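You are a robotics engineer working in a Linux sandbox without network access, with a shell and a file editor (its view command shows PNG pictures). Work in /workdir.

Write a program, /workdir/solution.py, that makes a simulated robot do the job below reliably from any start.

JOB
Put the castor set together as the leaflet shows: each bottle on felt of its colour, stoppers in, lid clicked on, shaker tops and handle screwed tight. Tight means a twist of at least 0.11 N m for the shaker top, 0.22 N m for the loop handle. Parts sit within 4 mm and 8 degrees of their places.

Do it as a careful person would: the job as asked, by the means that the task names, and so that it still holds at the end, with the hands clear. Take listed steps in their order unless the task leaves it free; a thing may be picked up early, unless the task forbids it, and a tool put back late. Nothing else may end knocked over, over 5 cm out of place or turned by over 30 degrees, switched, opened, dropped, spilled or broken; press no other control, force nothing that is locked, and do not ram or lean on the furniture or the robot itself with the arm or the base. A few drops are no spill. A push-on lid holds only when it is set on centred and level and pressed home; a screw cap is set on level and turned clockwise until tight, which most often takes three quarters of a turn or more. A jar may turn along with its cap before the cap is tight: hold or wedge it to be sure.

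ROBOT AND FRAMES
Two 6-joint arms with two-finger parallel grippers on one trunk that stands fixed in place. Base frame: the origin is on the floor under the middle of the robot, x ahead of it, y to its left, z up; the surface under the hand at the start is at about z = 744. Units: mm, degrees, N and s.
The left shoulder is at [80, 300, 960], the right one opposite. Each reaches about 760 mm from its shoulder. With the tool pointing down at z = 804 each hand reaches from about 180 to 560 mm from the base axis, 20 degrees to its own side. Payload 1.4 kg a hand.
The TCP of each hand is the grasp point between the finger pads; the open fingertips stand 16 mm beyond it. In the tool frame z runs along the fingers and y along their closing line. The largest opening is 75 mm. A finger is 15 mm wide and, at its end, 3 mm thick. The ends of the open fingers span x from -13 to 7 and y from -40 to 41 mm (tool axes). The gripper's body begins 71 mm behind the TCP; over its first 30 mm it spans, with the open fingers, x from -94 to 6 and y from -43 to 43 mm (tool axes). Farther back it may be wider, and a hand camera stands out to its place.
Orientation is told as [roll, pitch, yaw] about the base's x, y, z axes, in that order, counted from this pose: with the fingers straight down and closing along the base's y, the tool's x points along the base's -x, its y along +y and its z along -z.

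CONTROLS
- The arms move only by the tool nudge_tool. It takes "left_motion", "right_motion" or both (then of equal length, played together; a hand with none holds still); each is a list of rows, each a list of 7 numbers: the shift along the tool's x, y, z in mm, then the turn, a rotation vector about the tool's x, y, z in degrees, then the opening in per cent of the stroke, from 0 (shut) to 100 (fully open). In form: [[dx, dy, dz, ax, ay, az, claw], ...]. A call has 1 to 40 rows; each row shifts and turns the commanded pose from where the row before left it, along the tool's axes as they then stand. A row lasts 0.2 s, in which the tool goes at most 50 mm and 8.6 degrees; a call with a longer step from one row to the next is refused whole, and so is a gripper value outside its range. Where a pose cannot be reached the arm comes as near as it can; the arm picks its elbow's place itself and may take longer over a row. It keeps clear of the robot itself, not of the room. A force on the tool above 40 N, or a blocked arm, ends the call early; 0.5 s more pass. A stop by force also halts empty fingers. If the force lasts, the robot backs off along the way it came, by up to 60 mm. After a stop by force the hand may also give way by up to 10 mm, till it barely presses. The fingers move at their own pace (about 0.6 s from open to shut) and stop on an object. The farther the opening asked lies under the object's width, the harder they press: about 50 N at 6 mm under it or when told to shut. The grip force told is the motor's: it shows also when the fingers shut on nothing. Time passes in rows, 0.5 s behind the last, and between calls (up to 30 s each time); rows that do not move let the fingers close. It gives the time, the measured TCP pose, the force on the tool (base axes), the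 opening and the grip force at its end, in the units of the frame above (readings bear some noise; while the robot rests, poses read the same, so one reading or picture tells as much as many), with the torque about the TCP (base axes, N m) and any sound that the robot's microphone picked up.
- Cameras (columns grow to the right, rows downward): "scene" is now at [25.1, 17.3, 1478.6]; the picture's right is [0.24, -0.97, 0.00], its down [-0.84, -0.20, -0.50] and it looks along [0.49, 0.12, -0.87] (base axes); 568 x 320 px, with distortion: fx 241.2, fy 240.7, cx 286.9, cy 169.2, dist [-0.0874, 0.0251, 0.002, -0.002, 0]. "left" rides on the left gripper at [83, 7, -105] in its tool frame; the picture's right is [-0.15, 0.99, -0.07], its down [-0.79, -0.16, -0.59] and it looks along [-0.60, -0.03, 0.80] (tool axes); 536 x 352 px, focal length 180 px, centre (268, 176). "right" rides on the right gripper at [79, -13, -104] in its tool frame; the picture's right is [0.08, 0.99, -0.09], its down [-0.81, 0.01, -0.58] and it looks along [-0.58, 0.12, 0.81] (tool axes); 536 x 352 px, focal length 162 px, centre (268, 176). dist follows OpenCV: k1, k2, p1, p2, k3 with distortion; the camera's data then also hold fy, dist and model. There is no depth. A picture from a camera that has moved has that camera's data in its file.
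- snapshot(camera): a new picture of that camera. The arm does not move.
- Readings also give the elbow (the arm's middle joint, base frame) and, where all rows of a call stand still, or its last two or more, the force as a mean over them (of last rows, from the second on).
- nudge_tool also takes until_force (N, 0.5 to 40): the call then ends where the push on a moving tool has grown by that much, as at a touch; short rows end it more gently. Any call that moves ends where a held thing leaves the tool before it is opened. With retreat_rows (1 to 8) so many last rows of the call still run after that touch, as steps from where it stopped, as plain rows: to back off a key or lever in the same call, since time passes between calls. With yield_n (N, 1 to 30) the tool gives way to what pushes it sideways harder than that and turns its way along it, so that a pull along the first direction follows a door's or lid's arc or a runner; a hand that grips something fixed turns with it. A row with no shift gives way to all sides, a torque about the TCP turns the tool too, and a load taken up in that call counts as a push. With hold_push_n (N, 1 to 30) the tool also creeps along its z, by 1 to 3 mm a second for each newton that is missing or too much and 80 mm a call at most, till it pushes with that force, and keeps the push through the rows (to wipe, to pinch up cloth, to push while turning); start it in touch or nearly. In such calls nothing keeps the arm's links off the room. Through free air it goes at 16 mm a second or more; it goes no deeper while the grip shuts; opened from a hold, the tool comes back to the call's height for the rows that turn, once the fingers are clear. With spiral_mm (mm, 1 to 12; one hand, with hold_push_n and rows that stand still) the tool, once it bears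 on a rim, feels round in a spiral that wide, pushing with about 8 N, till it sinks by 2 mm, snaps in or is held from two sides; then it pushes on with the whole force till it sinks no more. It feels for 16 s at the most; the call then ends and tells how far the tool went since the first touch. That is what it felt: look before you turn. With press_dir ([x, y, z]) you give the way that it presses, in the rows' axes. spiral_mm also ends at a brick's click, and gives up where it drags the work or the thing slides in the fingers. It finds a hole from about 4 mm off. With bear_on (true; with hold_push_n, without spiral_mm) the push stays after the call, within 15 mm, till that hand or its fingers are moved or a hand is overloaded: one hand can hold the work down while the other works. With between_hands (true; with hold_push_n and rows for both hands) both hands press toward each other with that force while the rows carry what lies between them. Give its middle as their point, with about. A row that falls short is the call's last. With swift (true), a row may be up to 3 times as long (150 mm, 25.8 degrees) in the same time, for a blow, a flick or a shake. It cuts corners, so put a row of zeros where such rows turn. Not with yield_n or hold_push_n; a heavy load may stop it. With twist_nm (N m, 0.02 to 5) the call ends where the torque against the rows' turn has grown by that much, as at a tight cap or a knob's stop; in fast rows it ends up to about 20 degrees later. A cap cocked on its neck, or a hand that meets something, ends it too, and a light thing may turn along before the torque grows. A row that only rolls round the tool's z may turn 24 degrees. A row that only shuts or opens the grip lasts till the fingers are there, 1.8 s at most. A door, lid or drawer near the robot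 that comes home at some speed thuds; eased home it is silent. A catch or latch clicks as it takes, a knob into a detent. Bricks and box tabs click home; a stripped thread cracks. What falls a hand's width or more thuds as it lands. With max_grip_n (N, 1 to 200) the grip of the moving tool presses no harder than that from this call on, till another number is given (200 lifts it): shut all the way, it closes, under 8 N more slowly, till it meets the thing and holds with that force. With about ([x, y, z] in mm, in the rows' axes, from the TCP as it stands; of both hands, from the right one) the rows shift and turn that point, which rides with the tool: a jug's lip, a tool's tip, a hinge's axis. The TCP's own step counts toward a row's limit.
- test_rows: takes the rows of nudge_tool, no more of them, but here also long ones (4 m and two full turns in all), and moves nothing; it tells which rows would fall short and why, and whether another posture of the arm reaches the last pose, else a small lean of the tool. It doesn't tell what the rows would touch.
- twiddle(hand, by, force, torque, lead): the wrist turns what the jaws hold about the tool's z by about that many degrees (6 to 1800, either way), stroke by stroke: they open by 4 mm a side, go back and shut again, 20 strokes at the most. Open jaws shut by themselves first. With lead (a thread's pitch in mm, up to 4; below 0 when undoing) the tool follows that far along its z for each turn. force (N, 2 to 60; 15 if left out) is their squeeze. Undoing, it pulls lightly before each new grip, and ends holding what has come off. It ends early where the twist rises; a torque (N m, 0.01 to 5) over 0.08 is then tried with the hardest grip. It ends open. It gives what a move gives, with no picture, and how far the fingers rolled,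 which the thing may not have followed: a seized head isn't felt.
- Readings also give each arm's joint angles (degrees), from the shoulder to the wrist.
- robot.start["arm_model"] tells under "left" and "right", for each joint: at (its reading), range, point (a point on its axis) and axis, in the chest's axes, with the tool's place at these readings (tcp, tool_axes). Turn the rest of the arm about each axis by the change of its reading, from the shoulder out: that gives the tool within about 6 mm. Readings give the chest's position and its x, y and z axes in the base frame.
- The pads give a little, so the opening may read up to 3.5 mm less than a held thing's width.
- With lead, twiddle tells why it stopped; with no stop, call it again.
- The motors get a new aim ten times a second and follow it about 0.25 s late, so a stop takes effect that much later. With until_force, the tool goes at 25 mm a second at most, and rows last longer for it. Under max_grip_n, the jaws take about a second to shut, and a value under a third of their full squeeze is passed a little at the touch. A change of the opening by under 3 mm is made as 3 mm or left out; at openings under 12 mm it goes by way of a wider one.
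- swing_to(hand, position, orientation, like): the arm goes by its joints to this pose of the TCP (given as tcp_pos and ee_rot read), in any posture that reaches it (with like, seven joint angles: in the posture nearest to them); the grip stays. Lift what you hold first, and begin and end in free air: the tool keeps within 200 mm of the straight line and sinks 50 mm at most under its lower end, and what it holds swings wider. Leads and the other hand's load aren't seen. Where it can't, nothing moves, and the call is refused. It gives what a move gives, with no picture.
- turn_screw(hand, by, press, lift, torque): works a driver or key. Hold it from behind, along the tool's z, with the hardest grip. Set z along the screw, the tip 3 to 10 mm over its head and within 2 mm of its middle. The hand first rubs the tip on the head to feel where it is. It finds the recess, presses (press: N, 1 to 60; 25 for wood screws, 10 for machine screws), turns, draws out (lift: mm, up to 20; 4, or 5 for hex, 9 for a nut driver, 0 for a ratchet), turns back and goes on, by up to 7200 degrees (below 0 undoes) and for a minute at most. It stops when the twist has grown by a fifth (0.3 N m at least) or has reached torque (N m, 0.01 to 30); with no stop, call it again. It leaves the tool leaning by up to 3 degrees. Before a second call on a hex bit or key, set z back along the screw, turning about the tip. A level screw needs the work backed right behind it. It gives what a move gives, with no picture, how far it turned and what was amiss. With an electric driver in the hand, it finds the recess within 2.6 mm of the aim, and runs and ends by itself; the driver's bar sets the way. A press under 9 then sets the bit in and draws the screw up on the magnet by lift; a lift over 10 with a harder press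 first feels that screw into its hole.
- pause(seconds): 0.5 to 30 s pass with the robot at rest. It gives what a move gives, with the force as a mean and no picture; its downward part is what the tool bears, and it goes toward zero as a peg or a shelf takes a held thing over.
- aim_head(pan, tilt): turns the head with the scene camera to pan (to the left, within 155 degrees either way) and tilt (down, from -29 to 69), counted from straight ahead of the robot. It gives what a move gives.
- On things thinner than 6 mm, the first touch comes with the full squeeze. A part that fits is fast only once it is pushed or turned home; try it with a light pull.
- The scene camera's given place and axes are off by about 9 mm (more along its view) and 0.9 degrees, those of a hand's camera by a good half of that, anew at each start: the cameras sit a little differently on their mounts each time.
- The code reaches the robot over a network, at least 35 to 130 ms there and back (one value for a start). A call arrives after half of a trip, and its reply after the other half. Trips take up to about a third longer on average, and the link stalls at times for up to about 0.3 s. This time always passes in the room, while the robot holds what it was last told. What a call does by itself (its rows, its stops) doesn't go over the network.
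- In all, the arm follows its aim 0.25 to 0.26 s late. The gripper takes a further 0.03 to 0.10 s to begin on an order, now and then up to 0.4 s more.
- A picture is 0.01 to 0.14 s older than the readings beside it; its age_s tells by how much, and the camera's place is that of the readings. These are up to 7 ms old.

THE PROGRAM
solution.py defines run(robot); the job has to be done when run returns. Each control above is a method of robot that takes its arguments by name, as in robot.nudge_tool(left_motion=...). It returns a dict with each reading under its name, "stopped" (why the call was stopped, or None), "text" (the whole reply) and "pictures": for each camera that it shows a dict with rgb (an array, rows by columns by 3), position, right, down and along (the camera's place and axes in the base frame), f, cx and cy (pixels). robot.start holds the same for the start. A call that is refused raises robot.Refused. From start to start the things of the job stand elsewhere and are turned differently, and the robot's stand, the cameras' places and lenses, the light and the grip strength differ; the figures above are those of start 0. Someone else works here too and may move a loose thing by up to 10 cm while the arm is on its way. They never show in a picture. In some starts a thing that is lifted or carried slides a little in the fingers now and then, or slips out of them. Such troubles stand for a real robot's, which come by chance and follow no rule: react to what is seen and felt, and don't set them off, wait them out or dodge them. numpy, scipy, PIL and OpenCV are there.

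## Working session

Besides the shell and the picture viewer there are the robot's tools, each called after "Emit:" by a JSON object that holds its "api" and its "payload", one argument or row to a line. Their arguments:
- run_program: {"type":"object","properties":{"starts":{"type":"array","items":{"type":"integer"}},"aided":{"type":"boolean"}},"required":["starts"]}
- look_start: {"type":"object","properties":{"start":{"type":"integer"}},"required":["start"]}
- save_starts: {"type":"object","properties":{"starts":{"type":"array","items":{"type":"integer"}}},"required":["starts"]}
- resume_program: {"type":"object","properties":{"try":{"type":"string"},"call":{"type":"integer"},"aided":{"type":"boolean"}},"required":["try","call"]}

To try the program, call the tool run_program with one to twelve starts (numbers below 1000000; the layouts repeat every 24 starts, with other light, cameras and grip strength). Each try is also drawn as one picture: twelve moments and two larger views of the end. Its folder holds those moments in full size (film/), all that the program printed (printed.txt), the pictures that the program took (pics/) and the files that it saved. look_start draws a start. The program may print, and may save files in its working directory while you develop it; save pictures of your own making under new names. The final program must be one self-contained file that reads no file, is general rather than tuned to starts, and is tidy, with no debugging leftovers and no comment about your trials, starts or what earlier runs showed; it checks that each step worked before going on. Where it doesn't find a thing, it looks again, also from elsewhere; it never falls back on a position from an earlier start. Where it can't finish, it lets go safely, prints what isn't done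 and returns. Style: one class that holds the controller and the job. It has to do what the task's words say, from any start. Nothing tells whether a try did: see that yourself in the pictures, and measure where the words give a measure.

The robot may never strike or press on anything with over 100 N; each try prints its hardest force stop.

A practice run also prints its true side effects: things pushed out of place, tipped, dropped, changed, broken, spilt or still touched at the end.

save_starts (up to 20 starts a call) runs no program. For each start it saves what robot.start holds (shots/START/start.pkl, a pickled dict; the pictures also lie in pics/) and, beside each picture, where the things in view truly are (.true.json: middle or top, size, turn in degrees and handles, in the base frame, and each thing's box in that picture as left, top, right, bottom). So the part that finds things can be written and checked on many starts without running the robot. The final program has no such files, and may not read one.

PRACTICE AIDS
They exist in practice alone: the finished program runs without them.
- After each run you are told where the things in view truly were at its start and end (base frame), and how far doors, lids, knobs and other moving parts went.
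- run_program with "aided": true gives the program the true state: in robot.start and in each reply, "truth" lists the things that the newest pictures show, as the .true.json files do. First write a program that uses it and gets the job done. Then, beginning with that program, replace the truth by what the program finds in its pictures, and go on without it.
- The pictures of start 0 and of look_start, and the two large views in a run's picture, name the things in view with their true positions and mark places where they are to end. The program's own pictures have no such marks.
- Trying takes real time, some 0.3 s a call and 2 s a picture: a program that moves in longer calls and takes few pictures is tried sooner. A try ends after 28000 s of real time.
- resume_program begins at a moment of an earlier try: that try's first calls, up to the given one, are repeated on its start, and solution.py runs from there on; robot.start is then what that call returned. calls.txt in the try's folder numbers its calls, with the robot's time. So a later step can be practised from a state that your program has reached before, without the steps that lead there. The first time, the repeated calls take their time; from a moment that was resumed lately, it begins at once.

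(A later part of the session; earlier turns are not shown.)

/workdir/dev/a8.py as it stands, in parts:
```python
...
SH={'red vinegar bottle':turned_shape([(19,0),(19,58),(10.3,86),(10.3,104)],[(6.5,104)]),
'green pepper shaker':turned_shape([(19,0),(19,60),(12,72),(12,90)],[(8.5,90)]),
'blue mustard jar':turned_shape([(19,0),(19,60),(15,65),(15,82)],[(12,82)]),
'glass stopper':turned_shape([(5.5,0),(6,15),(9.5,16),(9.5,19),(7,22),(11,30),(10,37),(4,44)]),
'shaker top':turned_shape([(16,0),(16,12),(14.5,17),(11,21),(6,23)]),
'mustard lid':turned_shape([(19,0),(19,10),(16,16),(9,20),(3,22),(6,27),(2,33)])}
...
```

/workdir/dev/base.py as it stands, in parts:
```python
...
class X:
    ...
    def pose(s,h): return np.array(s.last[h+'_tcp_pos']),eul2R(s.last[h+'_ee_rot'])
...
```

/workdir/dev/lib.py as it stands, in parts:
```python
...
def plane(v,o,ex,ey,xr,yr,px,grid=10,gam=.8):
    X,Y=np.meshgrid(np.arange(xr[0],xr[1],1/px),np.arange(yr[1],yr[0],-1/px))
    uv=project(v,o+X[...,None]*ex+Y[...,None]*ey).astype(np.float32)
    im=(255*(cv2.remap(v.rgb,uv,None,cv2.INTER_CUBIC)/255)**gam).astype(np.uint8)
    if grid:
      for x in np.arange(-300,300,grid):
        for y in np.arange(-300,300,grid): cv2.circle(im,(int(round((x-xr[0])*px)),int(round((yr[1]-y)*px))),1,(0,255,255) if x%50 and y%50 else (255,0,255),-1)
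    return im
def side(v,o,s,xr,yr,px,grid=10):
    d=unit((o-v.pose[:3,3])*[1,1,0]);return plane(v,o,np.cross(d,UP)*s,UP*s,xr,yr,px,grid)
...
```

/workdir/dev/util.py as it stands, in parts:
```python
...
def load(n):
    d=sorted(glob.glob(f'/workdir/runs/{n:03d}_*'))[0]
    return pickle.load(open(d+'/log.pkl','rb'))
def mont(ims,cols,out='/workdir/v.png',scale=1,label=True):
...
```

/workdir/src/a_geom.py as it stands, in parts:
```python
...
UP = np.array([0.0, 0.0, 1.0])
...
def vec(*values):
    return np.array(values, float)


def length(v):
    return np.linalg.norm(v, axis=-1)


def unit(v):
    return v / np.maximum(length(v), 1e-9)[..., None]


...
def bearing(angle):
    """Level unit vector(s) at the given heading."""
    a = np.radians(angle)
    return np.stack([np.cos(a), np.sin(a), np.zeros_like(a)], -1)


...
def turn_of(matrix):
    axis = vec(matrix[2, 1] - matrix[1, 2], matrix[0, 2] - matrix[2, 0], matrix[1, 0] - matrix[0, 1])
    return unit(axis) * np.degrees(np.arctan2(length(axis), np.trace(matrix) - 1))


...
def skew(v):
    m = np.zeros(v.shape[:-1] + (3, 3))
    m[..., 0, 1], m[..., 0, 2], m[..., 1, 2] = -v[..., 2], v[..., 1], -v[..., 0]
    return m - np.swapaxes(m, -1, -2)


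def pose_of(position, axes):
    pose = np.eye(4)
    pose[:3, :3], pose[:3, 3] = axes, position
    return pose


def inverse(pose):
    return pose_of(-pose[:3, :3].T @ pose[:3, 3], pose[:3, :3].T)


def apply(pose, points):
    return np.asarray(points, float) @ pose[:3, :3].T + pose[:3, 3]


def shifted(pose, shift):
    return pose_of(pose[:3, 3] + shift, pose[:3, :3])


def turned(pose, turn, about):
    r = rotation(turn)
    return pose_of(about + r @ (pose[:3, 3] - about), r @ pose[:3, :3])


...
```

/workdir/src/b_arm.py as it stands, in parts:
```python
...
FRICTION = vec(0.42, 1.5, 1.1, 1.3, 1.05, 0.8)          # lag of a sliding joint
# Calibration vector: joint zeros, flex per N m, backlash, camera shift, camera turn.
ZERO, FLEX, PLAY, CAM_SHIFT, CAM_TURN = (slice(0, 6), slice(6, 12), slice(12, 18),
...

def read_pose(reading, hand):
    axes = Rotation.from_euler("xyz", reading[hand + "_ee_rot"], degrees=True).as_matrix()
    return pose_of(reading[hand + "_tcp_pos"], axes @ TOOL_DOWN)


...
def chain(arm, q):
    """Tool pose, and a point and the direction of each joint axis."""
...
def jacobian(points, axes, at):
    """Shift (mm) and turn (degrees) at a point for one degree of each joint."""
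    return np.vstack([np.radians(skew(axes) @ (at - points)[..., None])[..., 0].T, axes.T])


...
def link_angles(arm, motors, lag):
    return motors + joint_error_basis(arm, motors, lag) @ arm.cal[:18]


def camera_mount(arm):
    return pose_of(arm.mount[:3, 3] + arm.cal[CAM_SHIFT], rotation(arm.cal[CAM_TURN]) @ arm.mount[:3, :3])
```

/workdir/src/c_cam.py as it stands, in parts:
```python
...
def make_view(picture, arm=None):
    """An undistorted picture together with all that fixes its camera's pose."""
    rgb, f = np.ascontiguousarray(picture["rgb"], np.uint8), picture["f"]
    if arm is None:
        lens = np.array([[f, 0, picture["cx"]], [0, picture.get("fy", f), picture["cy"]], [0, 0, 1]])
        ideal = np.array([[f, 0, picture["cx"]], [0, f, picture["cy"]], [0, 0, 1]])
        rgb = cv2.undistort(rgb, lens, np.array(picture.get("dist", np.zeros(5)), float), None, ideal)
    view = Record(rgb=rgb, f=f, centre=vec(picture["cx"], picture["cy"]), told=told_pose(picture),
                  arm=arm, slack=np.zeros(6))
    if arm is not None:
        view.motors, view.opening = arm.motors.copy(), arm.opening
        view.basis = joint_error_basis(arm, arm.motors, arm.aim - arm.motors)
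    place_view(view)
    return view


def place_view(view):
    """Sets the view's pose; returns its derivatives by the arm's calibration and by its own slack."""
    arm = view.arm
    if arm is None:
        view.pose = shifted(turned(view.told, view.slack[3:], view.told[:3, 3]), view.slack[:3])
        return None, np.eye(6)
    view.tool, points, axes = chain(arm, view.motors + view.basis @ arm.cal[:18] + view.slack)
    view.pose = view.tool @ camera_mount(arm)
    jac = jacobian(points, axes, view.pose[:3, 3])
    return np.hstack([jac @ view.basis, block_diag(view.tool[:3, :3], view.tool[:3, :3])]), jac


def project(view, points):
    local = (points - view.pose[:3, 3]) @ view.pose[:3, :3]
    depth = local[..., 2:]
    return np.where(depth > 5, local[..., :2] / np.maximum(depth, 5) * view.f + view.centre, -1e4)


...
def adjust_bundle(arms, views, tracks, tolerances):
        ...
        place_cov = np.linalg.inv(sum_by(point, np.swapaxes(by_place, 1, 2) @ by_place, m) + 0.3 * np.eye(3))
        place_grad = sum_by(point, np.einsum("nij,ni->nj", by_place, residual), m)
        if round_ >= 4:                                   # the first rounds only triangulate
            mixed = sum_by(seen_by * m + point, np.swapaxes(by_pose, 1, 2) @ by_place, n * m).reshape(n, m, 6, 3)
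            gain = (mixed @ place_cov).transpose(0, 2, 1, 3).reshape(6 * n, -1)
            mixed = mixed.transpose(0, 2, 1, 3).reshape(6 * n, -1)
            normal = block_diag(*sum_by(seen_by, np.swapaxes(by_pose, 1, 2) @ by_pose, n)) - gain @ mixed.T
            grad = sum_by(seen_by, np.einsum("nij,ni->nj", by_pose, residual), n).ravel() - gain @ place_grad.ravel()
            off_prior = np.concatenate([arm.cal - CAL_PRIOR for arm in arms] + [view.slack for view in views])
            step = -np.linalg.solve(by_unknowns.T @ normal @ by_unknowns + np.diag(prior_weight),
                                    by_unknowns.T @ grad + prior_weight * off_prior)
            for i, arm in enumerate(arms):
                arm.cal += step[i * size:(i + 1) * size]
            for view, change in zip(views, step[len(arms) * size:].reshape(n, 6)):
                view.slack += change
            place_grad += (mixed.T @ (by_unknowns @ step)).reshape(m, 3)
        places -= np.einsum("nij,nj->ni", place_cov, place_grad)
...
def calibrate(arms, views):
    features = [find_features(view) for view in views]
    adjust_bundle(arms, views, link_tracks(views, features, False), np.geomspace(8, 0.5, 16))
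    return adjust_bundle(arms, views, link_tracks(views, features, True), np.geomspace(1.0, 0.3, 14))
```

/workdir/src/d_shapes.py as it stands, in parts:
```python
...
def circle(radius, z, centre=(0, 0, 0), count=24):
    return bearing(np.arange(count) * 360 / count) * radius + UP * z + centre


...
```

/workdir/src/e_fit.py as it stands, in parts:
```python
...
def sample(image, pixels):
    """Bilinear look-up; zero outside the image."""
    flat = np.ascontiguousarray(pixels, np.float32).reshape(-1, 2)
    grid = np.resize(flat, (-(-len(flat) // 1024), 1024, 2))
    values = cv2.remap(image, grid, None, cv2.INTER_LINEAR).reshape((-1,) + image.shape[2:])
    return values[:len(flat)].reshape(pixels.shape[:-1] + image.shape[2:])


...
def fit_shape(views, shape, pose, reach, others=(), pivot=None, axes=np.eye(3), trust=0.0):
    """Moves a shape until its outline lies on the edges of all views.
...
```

View /workdir/v.png

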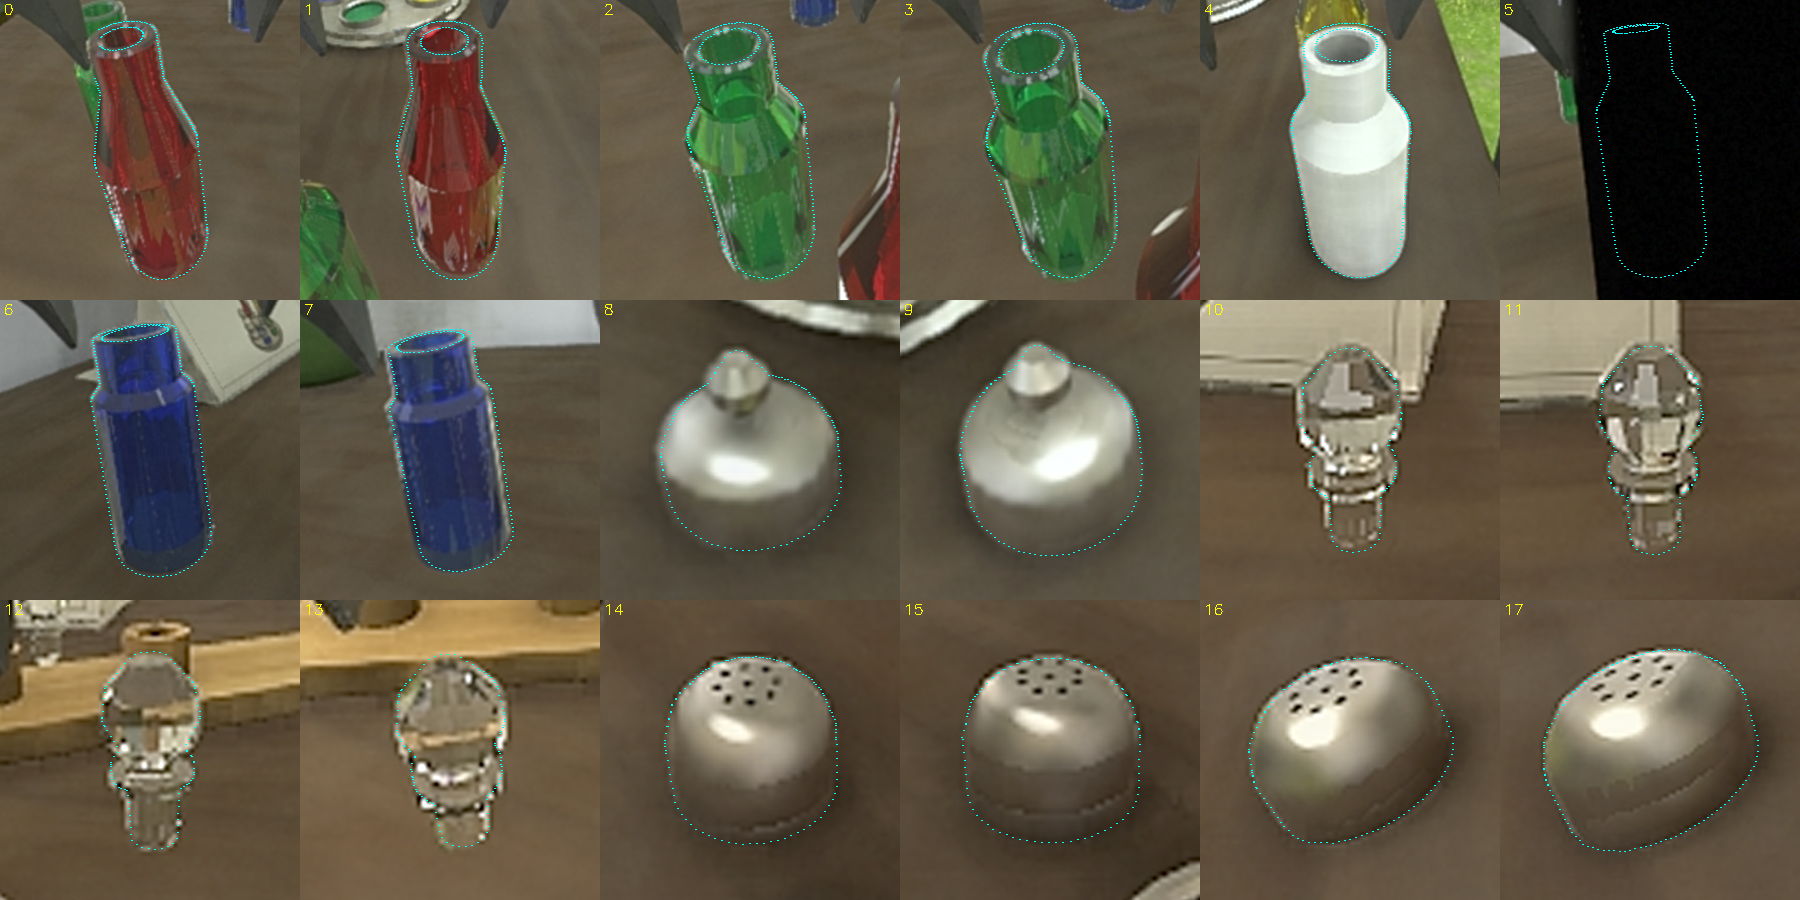

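```bash
cd /workdir/src; python3 - <<'E'
s=open('b_arm.py').read()
a=s.index('# Calibration vector');b=s.index('def read_pose')
s=s[:a]+'''# Calibration vector: joint zeros, flex per N m and backlash, then the camera's and the base's offsets.
JOINT_ERRORS, CAM_SHIFT, CAM_TURN, BASE_SHIFT, BASE_TURN = (
    slice(0, 18), slice(18, 21), slice(21, 24), slice(24, 27), slice(27, 30))
CAL_PRIOR = np.r_[np.zeros(6), 0.07, 0.05, 0.05, 0.3, 0.3, 0.3, 0.13, 0.12, 0.12, 0.11, 0.1, 0.06, np.zeros(12)]
CAL_SIGMA = np.r_[0.01, 1, 1, 3, 2, 2, 0.03, 0.03, 0.03, 0.12, 0.12, 0.12, np.full(6, 0.05),
                  3.5, 3.5, 3.5, 0.35, 0.35, 0.35, 20, 20, 20, 2, 2, 2]


'''+s[b:]
s+='''def arm_base(arm):
    """Takes the arm model's frame to the frame of the table."""
    return shifted(turned(np.eye(4), arm.cal[BASE_TURN], arm.points[0]), arm.cal[BASE_SHIFT])


'''
s=s.replace('arm.cal[:18]','arm.cal[JOINT_ERRORS]')
open('b_arm.py','w').write(s)
s=open('c_cam.py').read()
a=s.index('    view.tool, points, axes');b=s.index('def project')
s=s[:a]+'''    tool, points, axes = chain(arm, view.motors + view.basis @ arm.cal[JOINT_ERRORS] + view.slack)
    base = arm_base(arm)
    view.tool = base @ tool
    view.pose = view.tool @ camera_mount(arm)
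    points = apply(base, points)
    jac = jacobian(points, axes @ base[:3, :3].T, view.pose[:3, 3])
    return np.hstack([jac @ view.basis, block_diag(view.tool[:3, :3], view.tool[:3, :3]), np.eye(6, 3),
                      jacobian(points[[0, 0, 0]], np.eye(3), view.pose[:3, 3])]), jac


'''+s[b:]
s=s.replace('''            off_prior =''','''            for i, view in enumerate(views):              # the fingertips lie near where they are read
                if view.arm:
                    tip, block = view.tool[:3, 3], slice(6 * i, 6 * i + 6)
                    by_camera = np.hstack([np.eye(3), -np.radians(skew(tip - view.pose[:3, 3]))]) / 8
                    normal[block, block] += by_camera.T @ by_camera
                    grad[block] += by_camera.T @ (tip - chain(view.arm, view.motors)[0][:3, 3]) / 8
            off_prior =''')
s=s.replace("arm=arm, slack=np.zeros(6))","arm=arm, slack=np.zeros(6), edges={})")
open('c_cam.py','w').write(s)
E
cd ../dev; cat > a9.py <<'E'
from lib import *
arms,V,T,res=pickle.load(open('v10.pkl','rb'));s=194/180
for a in arms.values(): a.cal=np.r_[a.cal,np.zeros(6)]
V=[v for v in V if v.rgb.mean()>50]
t=time.time();calibrate(list(arms.values()),[v for v in V if v.tag not in ('claw',)]);print(time.time()-t,V[0].slack)
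for a in arms.values(): print(a.cal[:6],a.cal[18:])
for v in V: place_view(v)
exec('SH'+open('a8.py').read().split('\nSH',1)[1].split('ims=')[0])
A=[];B=[]
for h,n,P,vs in res:
    t=min([t for t in T if t['name']==n],key=lambda t:length(P[:3,3]-t['centre']));o=vec(*t['centre'][:2],744)
    f=fit_shape(vs,SH[n],pose_of(o,np.eye(3)*s),[9,9,9]);print(h,n,f.pose[:3,3]-o);A.append(f.pose[:3,3]);B.append(o)
A=np.array(A);B=np.array(B);r=Rotation.align_vectors(B-B.mean(0),A-A.mean(0))[0];print(r.as_rotvec(degrees=True),(r.apply(A-A.mean(0))+B.mean(0)-B).std(0))
G=pose_of(B.mean(0)-r.apply(A.mean(0)),r.as_matrix())
for a in arms.values():
    N=G@arm_base(a);a.cal[BASE_TURN]=turn_of(N[:3,:3]);a.cal[BASE_SHIFT]=apply(N,a.points[0])-a.points[0]
for v in V: place_view(v);v.edges={}
pickle.dump((arms,V,T),open('v10b.pkl','wb'))
ims=[]
o=vec(485,175,744)
for v in [v for v in V if v.tag=='castor stand'][:3]: ims.append(side(v,o,s,(-100,100),(-35,95),3))
vs=sorted(V[1:],key=lambda v:length(v.pose[:3,3]-o-UP*170)+500*(sample(v.clear,project(v,o+circle(90,10))).min()<.5))
for v in vs[:2]: ims.append(plane(v,o+UP*12*s,bearing(105)*s,bearing(195)*s,(-100,100),(-45,85),3))
o=vec(377,-186,744)
vs=sorted(V[1:],key=lambda v:length(v.pose[:3,3]-o-UP*150)+500*(sample(v.clear,project(v,o+circle(70,10))).min()<.5))
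for v in vs[:1]: ims.append(plane(v,o+UP*8*s,bearing(10)*s,bearing(100)*s,(-100,100),(-45,85),3))
for v in [v for v in V if v.tag=='bottle frame'][:3]: ims.append(side(v,o,s,(-75,75),(-48,50),4))
mont(ims,3)
mont([cv2.rotate(v.rgb,cv2.ROTATE_180)[60:] for v in V if v.tag=='hand'][:6]+[cv2.rotate(v.rgb,cv2.ROTATE_180)[60:] for v in V if v.tag=='loop handle'][:3],3,'/workdir/v2.png')
E
export OPENBLAS_NUM_THREADS=1; python3 a9.py
```

```text
36.75281643867493 [  8.06  -7.46 -16.25   0.66   0.48   0.3 ]
[-0.    0.64  0.17  2.23 -1.25  0.04] [ 0.55 -1.65  2.21  0.11 -0.25  0.04 11.51 -2.85  0.93  0.81 -1.13  0.62]
[-0.    0.33  0.53 -4.45 -1.68 -1.9 ] [ -3.2    3.16   4.     0.03   0.22  -0.12 -11.4   -5.28  -0.58   0.43  -1.11  -0.32]
left red vinegar bottle [ 0.1  -1.09  3.42]
left yellow oil bottle [-0.88 -2.13  3.44]
left green pepper shaker [ 0.41 -1.35  4.37]
left white salt shaker [-0.68 -1.65  5.17]
left blue mustard jar [1.75 0.3  2.71]
left shaker top [ 0.81 -0.82  0.3 ]
left shaker top [ 1.14 -0.52  1.61]
left mustard lid [ 0.61 -1.47  2.77]
right glass stopper [ 1.78 -0.57 -3.25]
right glass stopper [ 2.19 -1.   -2.36]
right shaker top [ 1.13 -1.45 -0.09]
right shaker top [ 1.51 -1.65  0.11]
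right mustard lid [ 1.06 -1.12  1.99]
[-0.48 -0.46 -0.16] [0.66 0.42 0.55]
```

View /workdir/v.png

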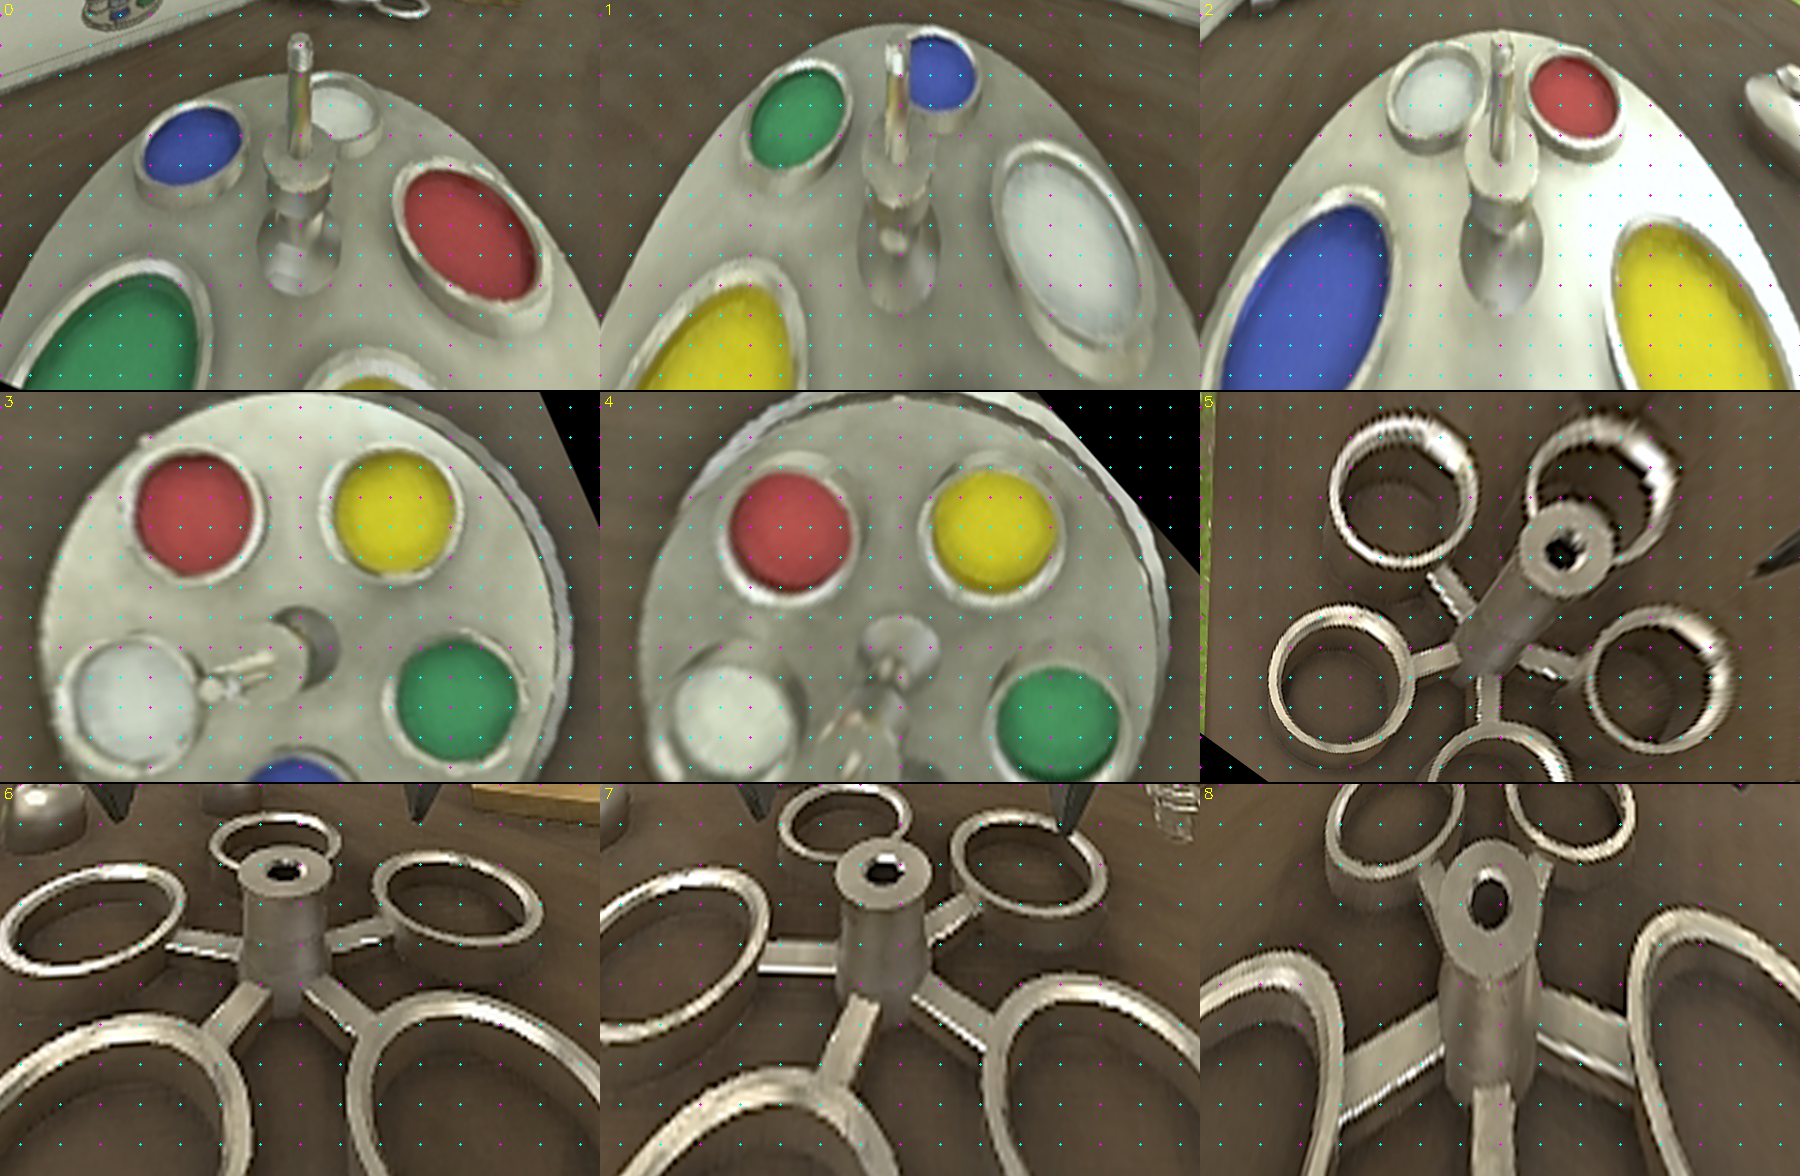

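View /workdir/v2.png

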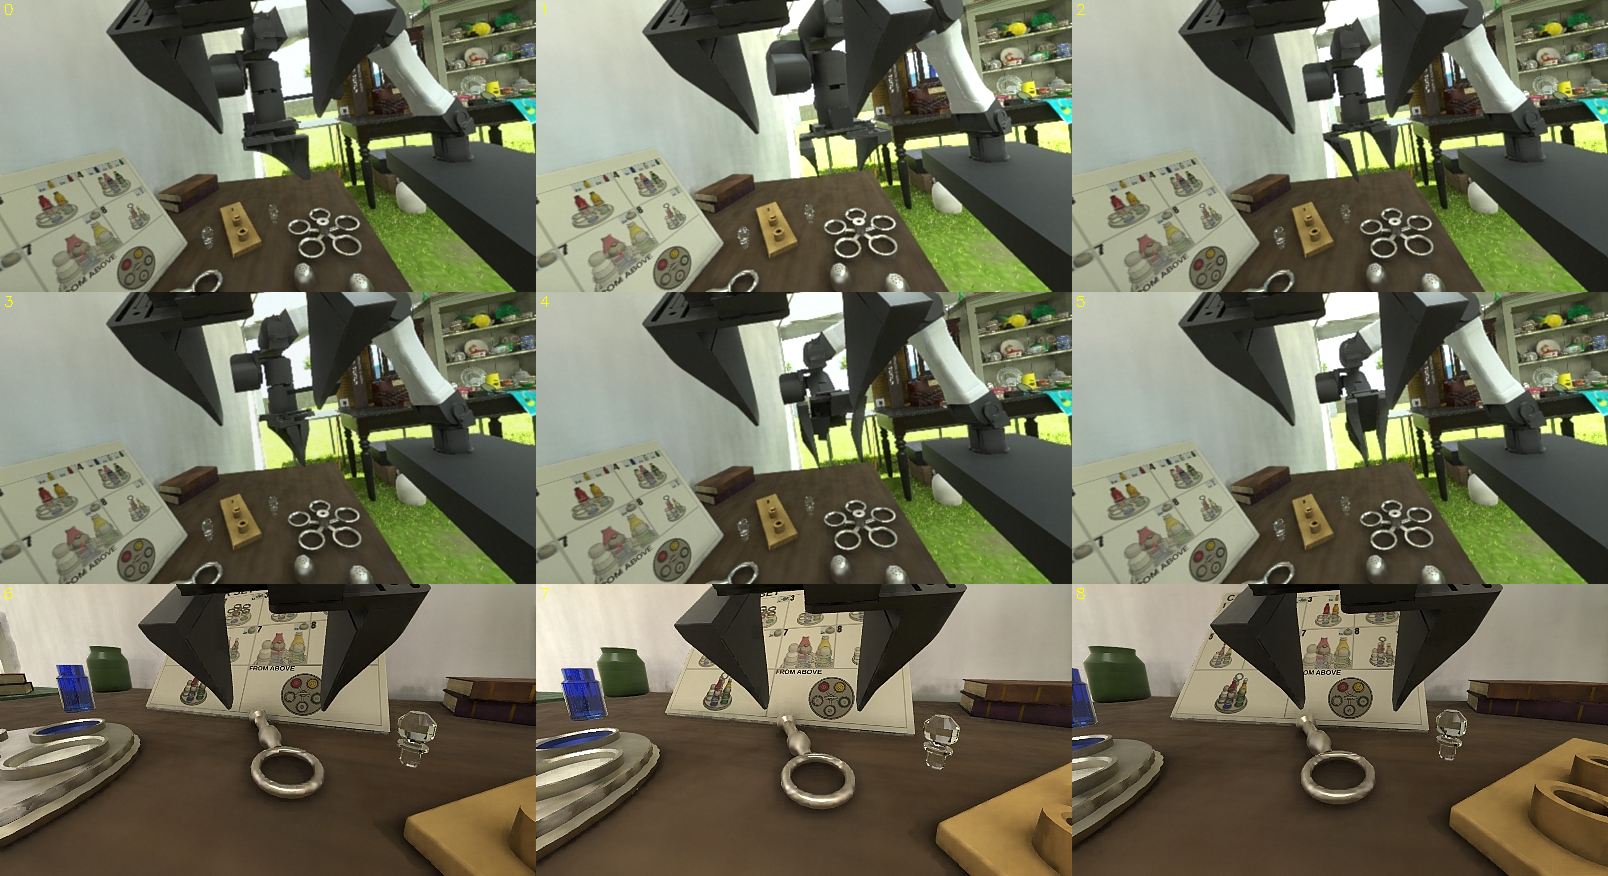

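```bash
cd /workdir/dev; cat > a10.py <<'E'
from lib import *
arms,V,T=pickle.load(open('v10b.pkl','rb'));s=194/180
ims=[]
o=vec(619,-1,755)
vs=sorted(V[1:],key=lambda v:length(v.pose[:3,3]-o)/unit(v.pose[:3,3]-o)[2]**.8+500*(sample(v.clear,project(v,o+circle(60,0))).min()<.5))
for v in vs[:2]: ims.append(plane(v,o,bearing(-143)*s,bearing(-53)*s,(-75,75),(-33,33),5.9,5))
mont(ims,2,'/workdir/v2.png');ims=[]
R=arms['right']
for k,v in enumerate([v for v in V if v.tag=='hand']):
    m,aim,op=v.state['right'];P=arm_base(R)@chain(R,link_angles(R,m,aim-m))[0];c=apply(inverse(P),v.pose[:3,3]);print(k,op,c)
    if k in (0,1,2,3,4,5): ims.append(plane(v,P[:3,3],P[:3,0 if abs(c[1])>abs(c[0]) else 1],-P[:3,2],(-110,110),(-25,190),2,10,.5))
for v in [[v for v in V if v.tag=='hand'][0],[v for v in V if v.tag=='claw'][0]]:
    P=v.tool
    for sg in (1,-1): ims.append(plane(v,apply(P,[0,sg*37.5,0]),P[:3,0],-P[:3,2],(-90,20),(-25,82),4,10,.45))
v=[v for v in V if v.tag=='hand'][0]
mont(ims[:2]+ims[3:4]+ims[5:],4)
a=cv2.imread('/workdir/v.png');b=cv2.imread('/workdir/v2.png');cv2.imwrite('/workdir/v.png',np.vstack([a,b[:,:a.shape[1]]]))
E
export OPENBLAS_NUM_THREADS=1; python3 a10.py
```

```text
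0 75.0 [ -57.89  330.77 -110.82]
1 75.0 [-330.87  -54.88 -116.73]
2 75.0 [ 288.48  167.33 -118.09]
3 0.0 [ 288.8   167.01 -117.64]
4 74.4 [-298.73  -58.92  177.64]
5 29.8 [-298.52  -59.4   178.12]
6 0.0 [ -56.47  330.93 -113.17]
7 10.8 [ -55.86  330.74 -112.24]
8 22.9 [ -56.49  330.97 -112.45]
9 36.9 [ -54.26  330.76 -113.16]
10 52.1 [ -55.06  330.74 -112.16]
```

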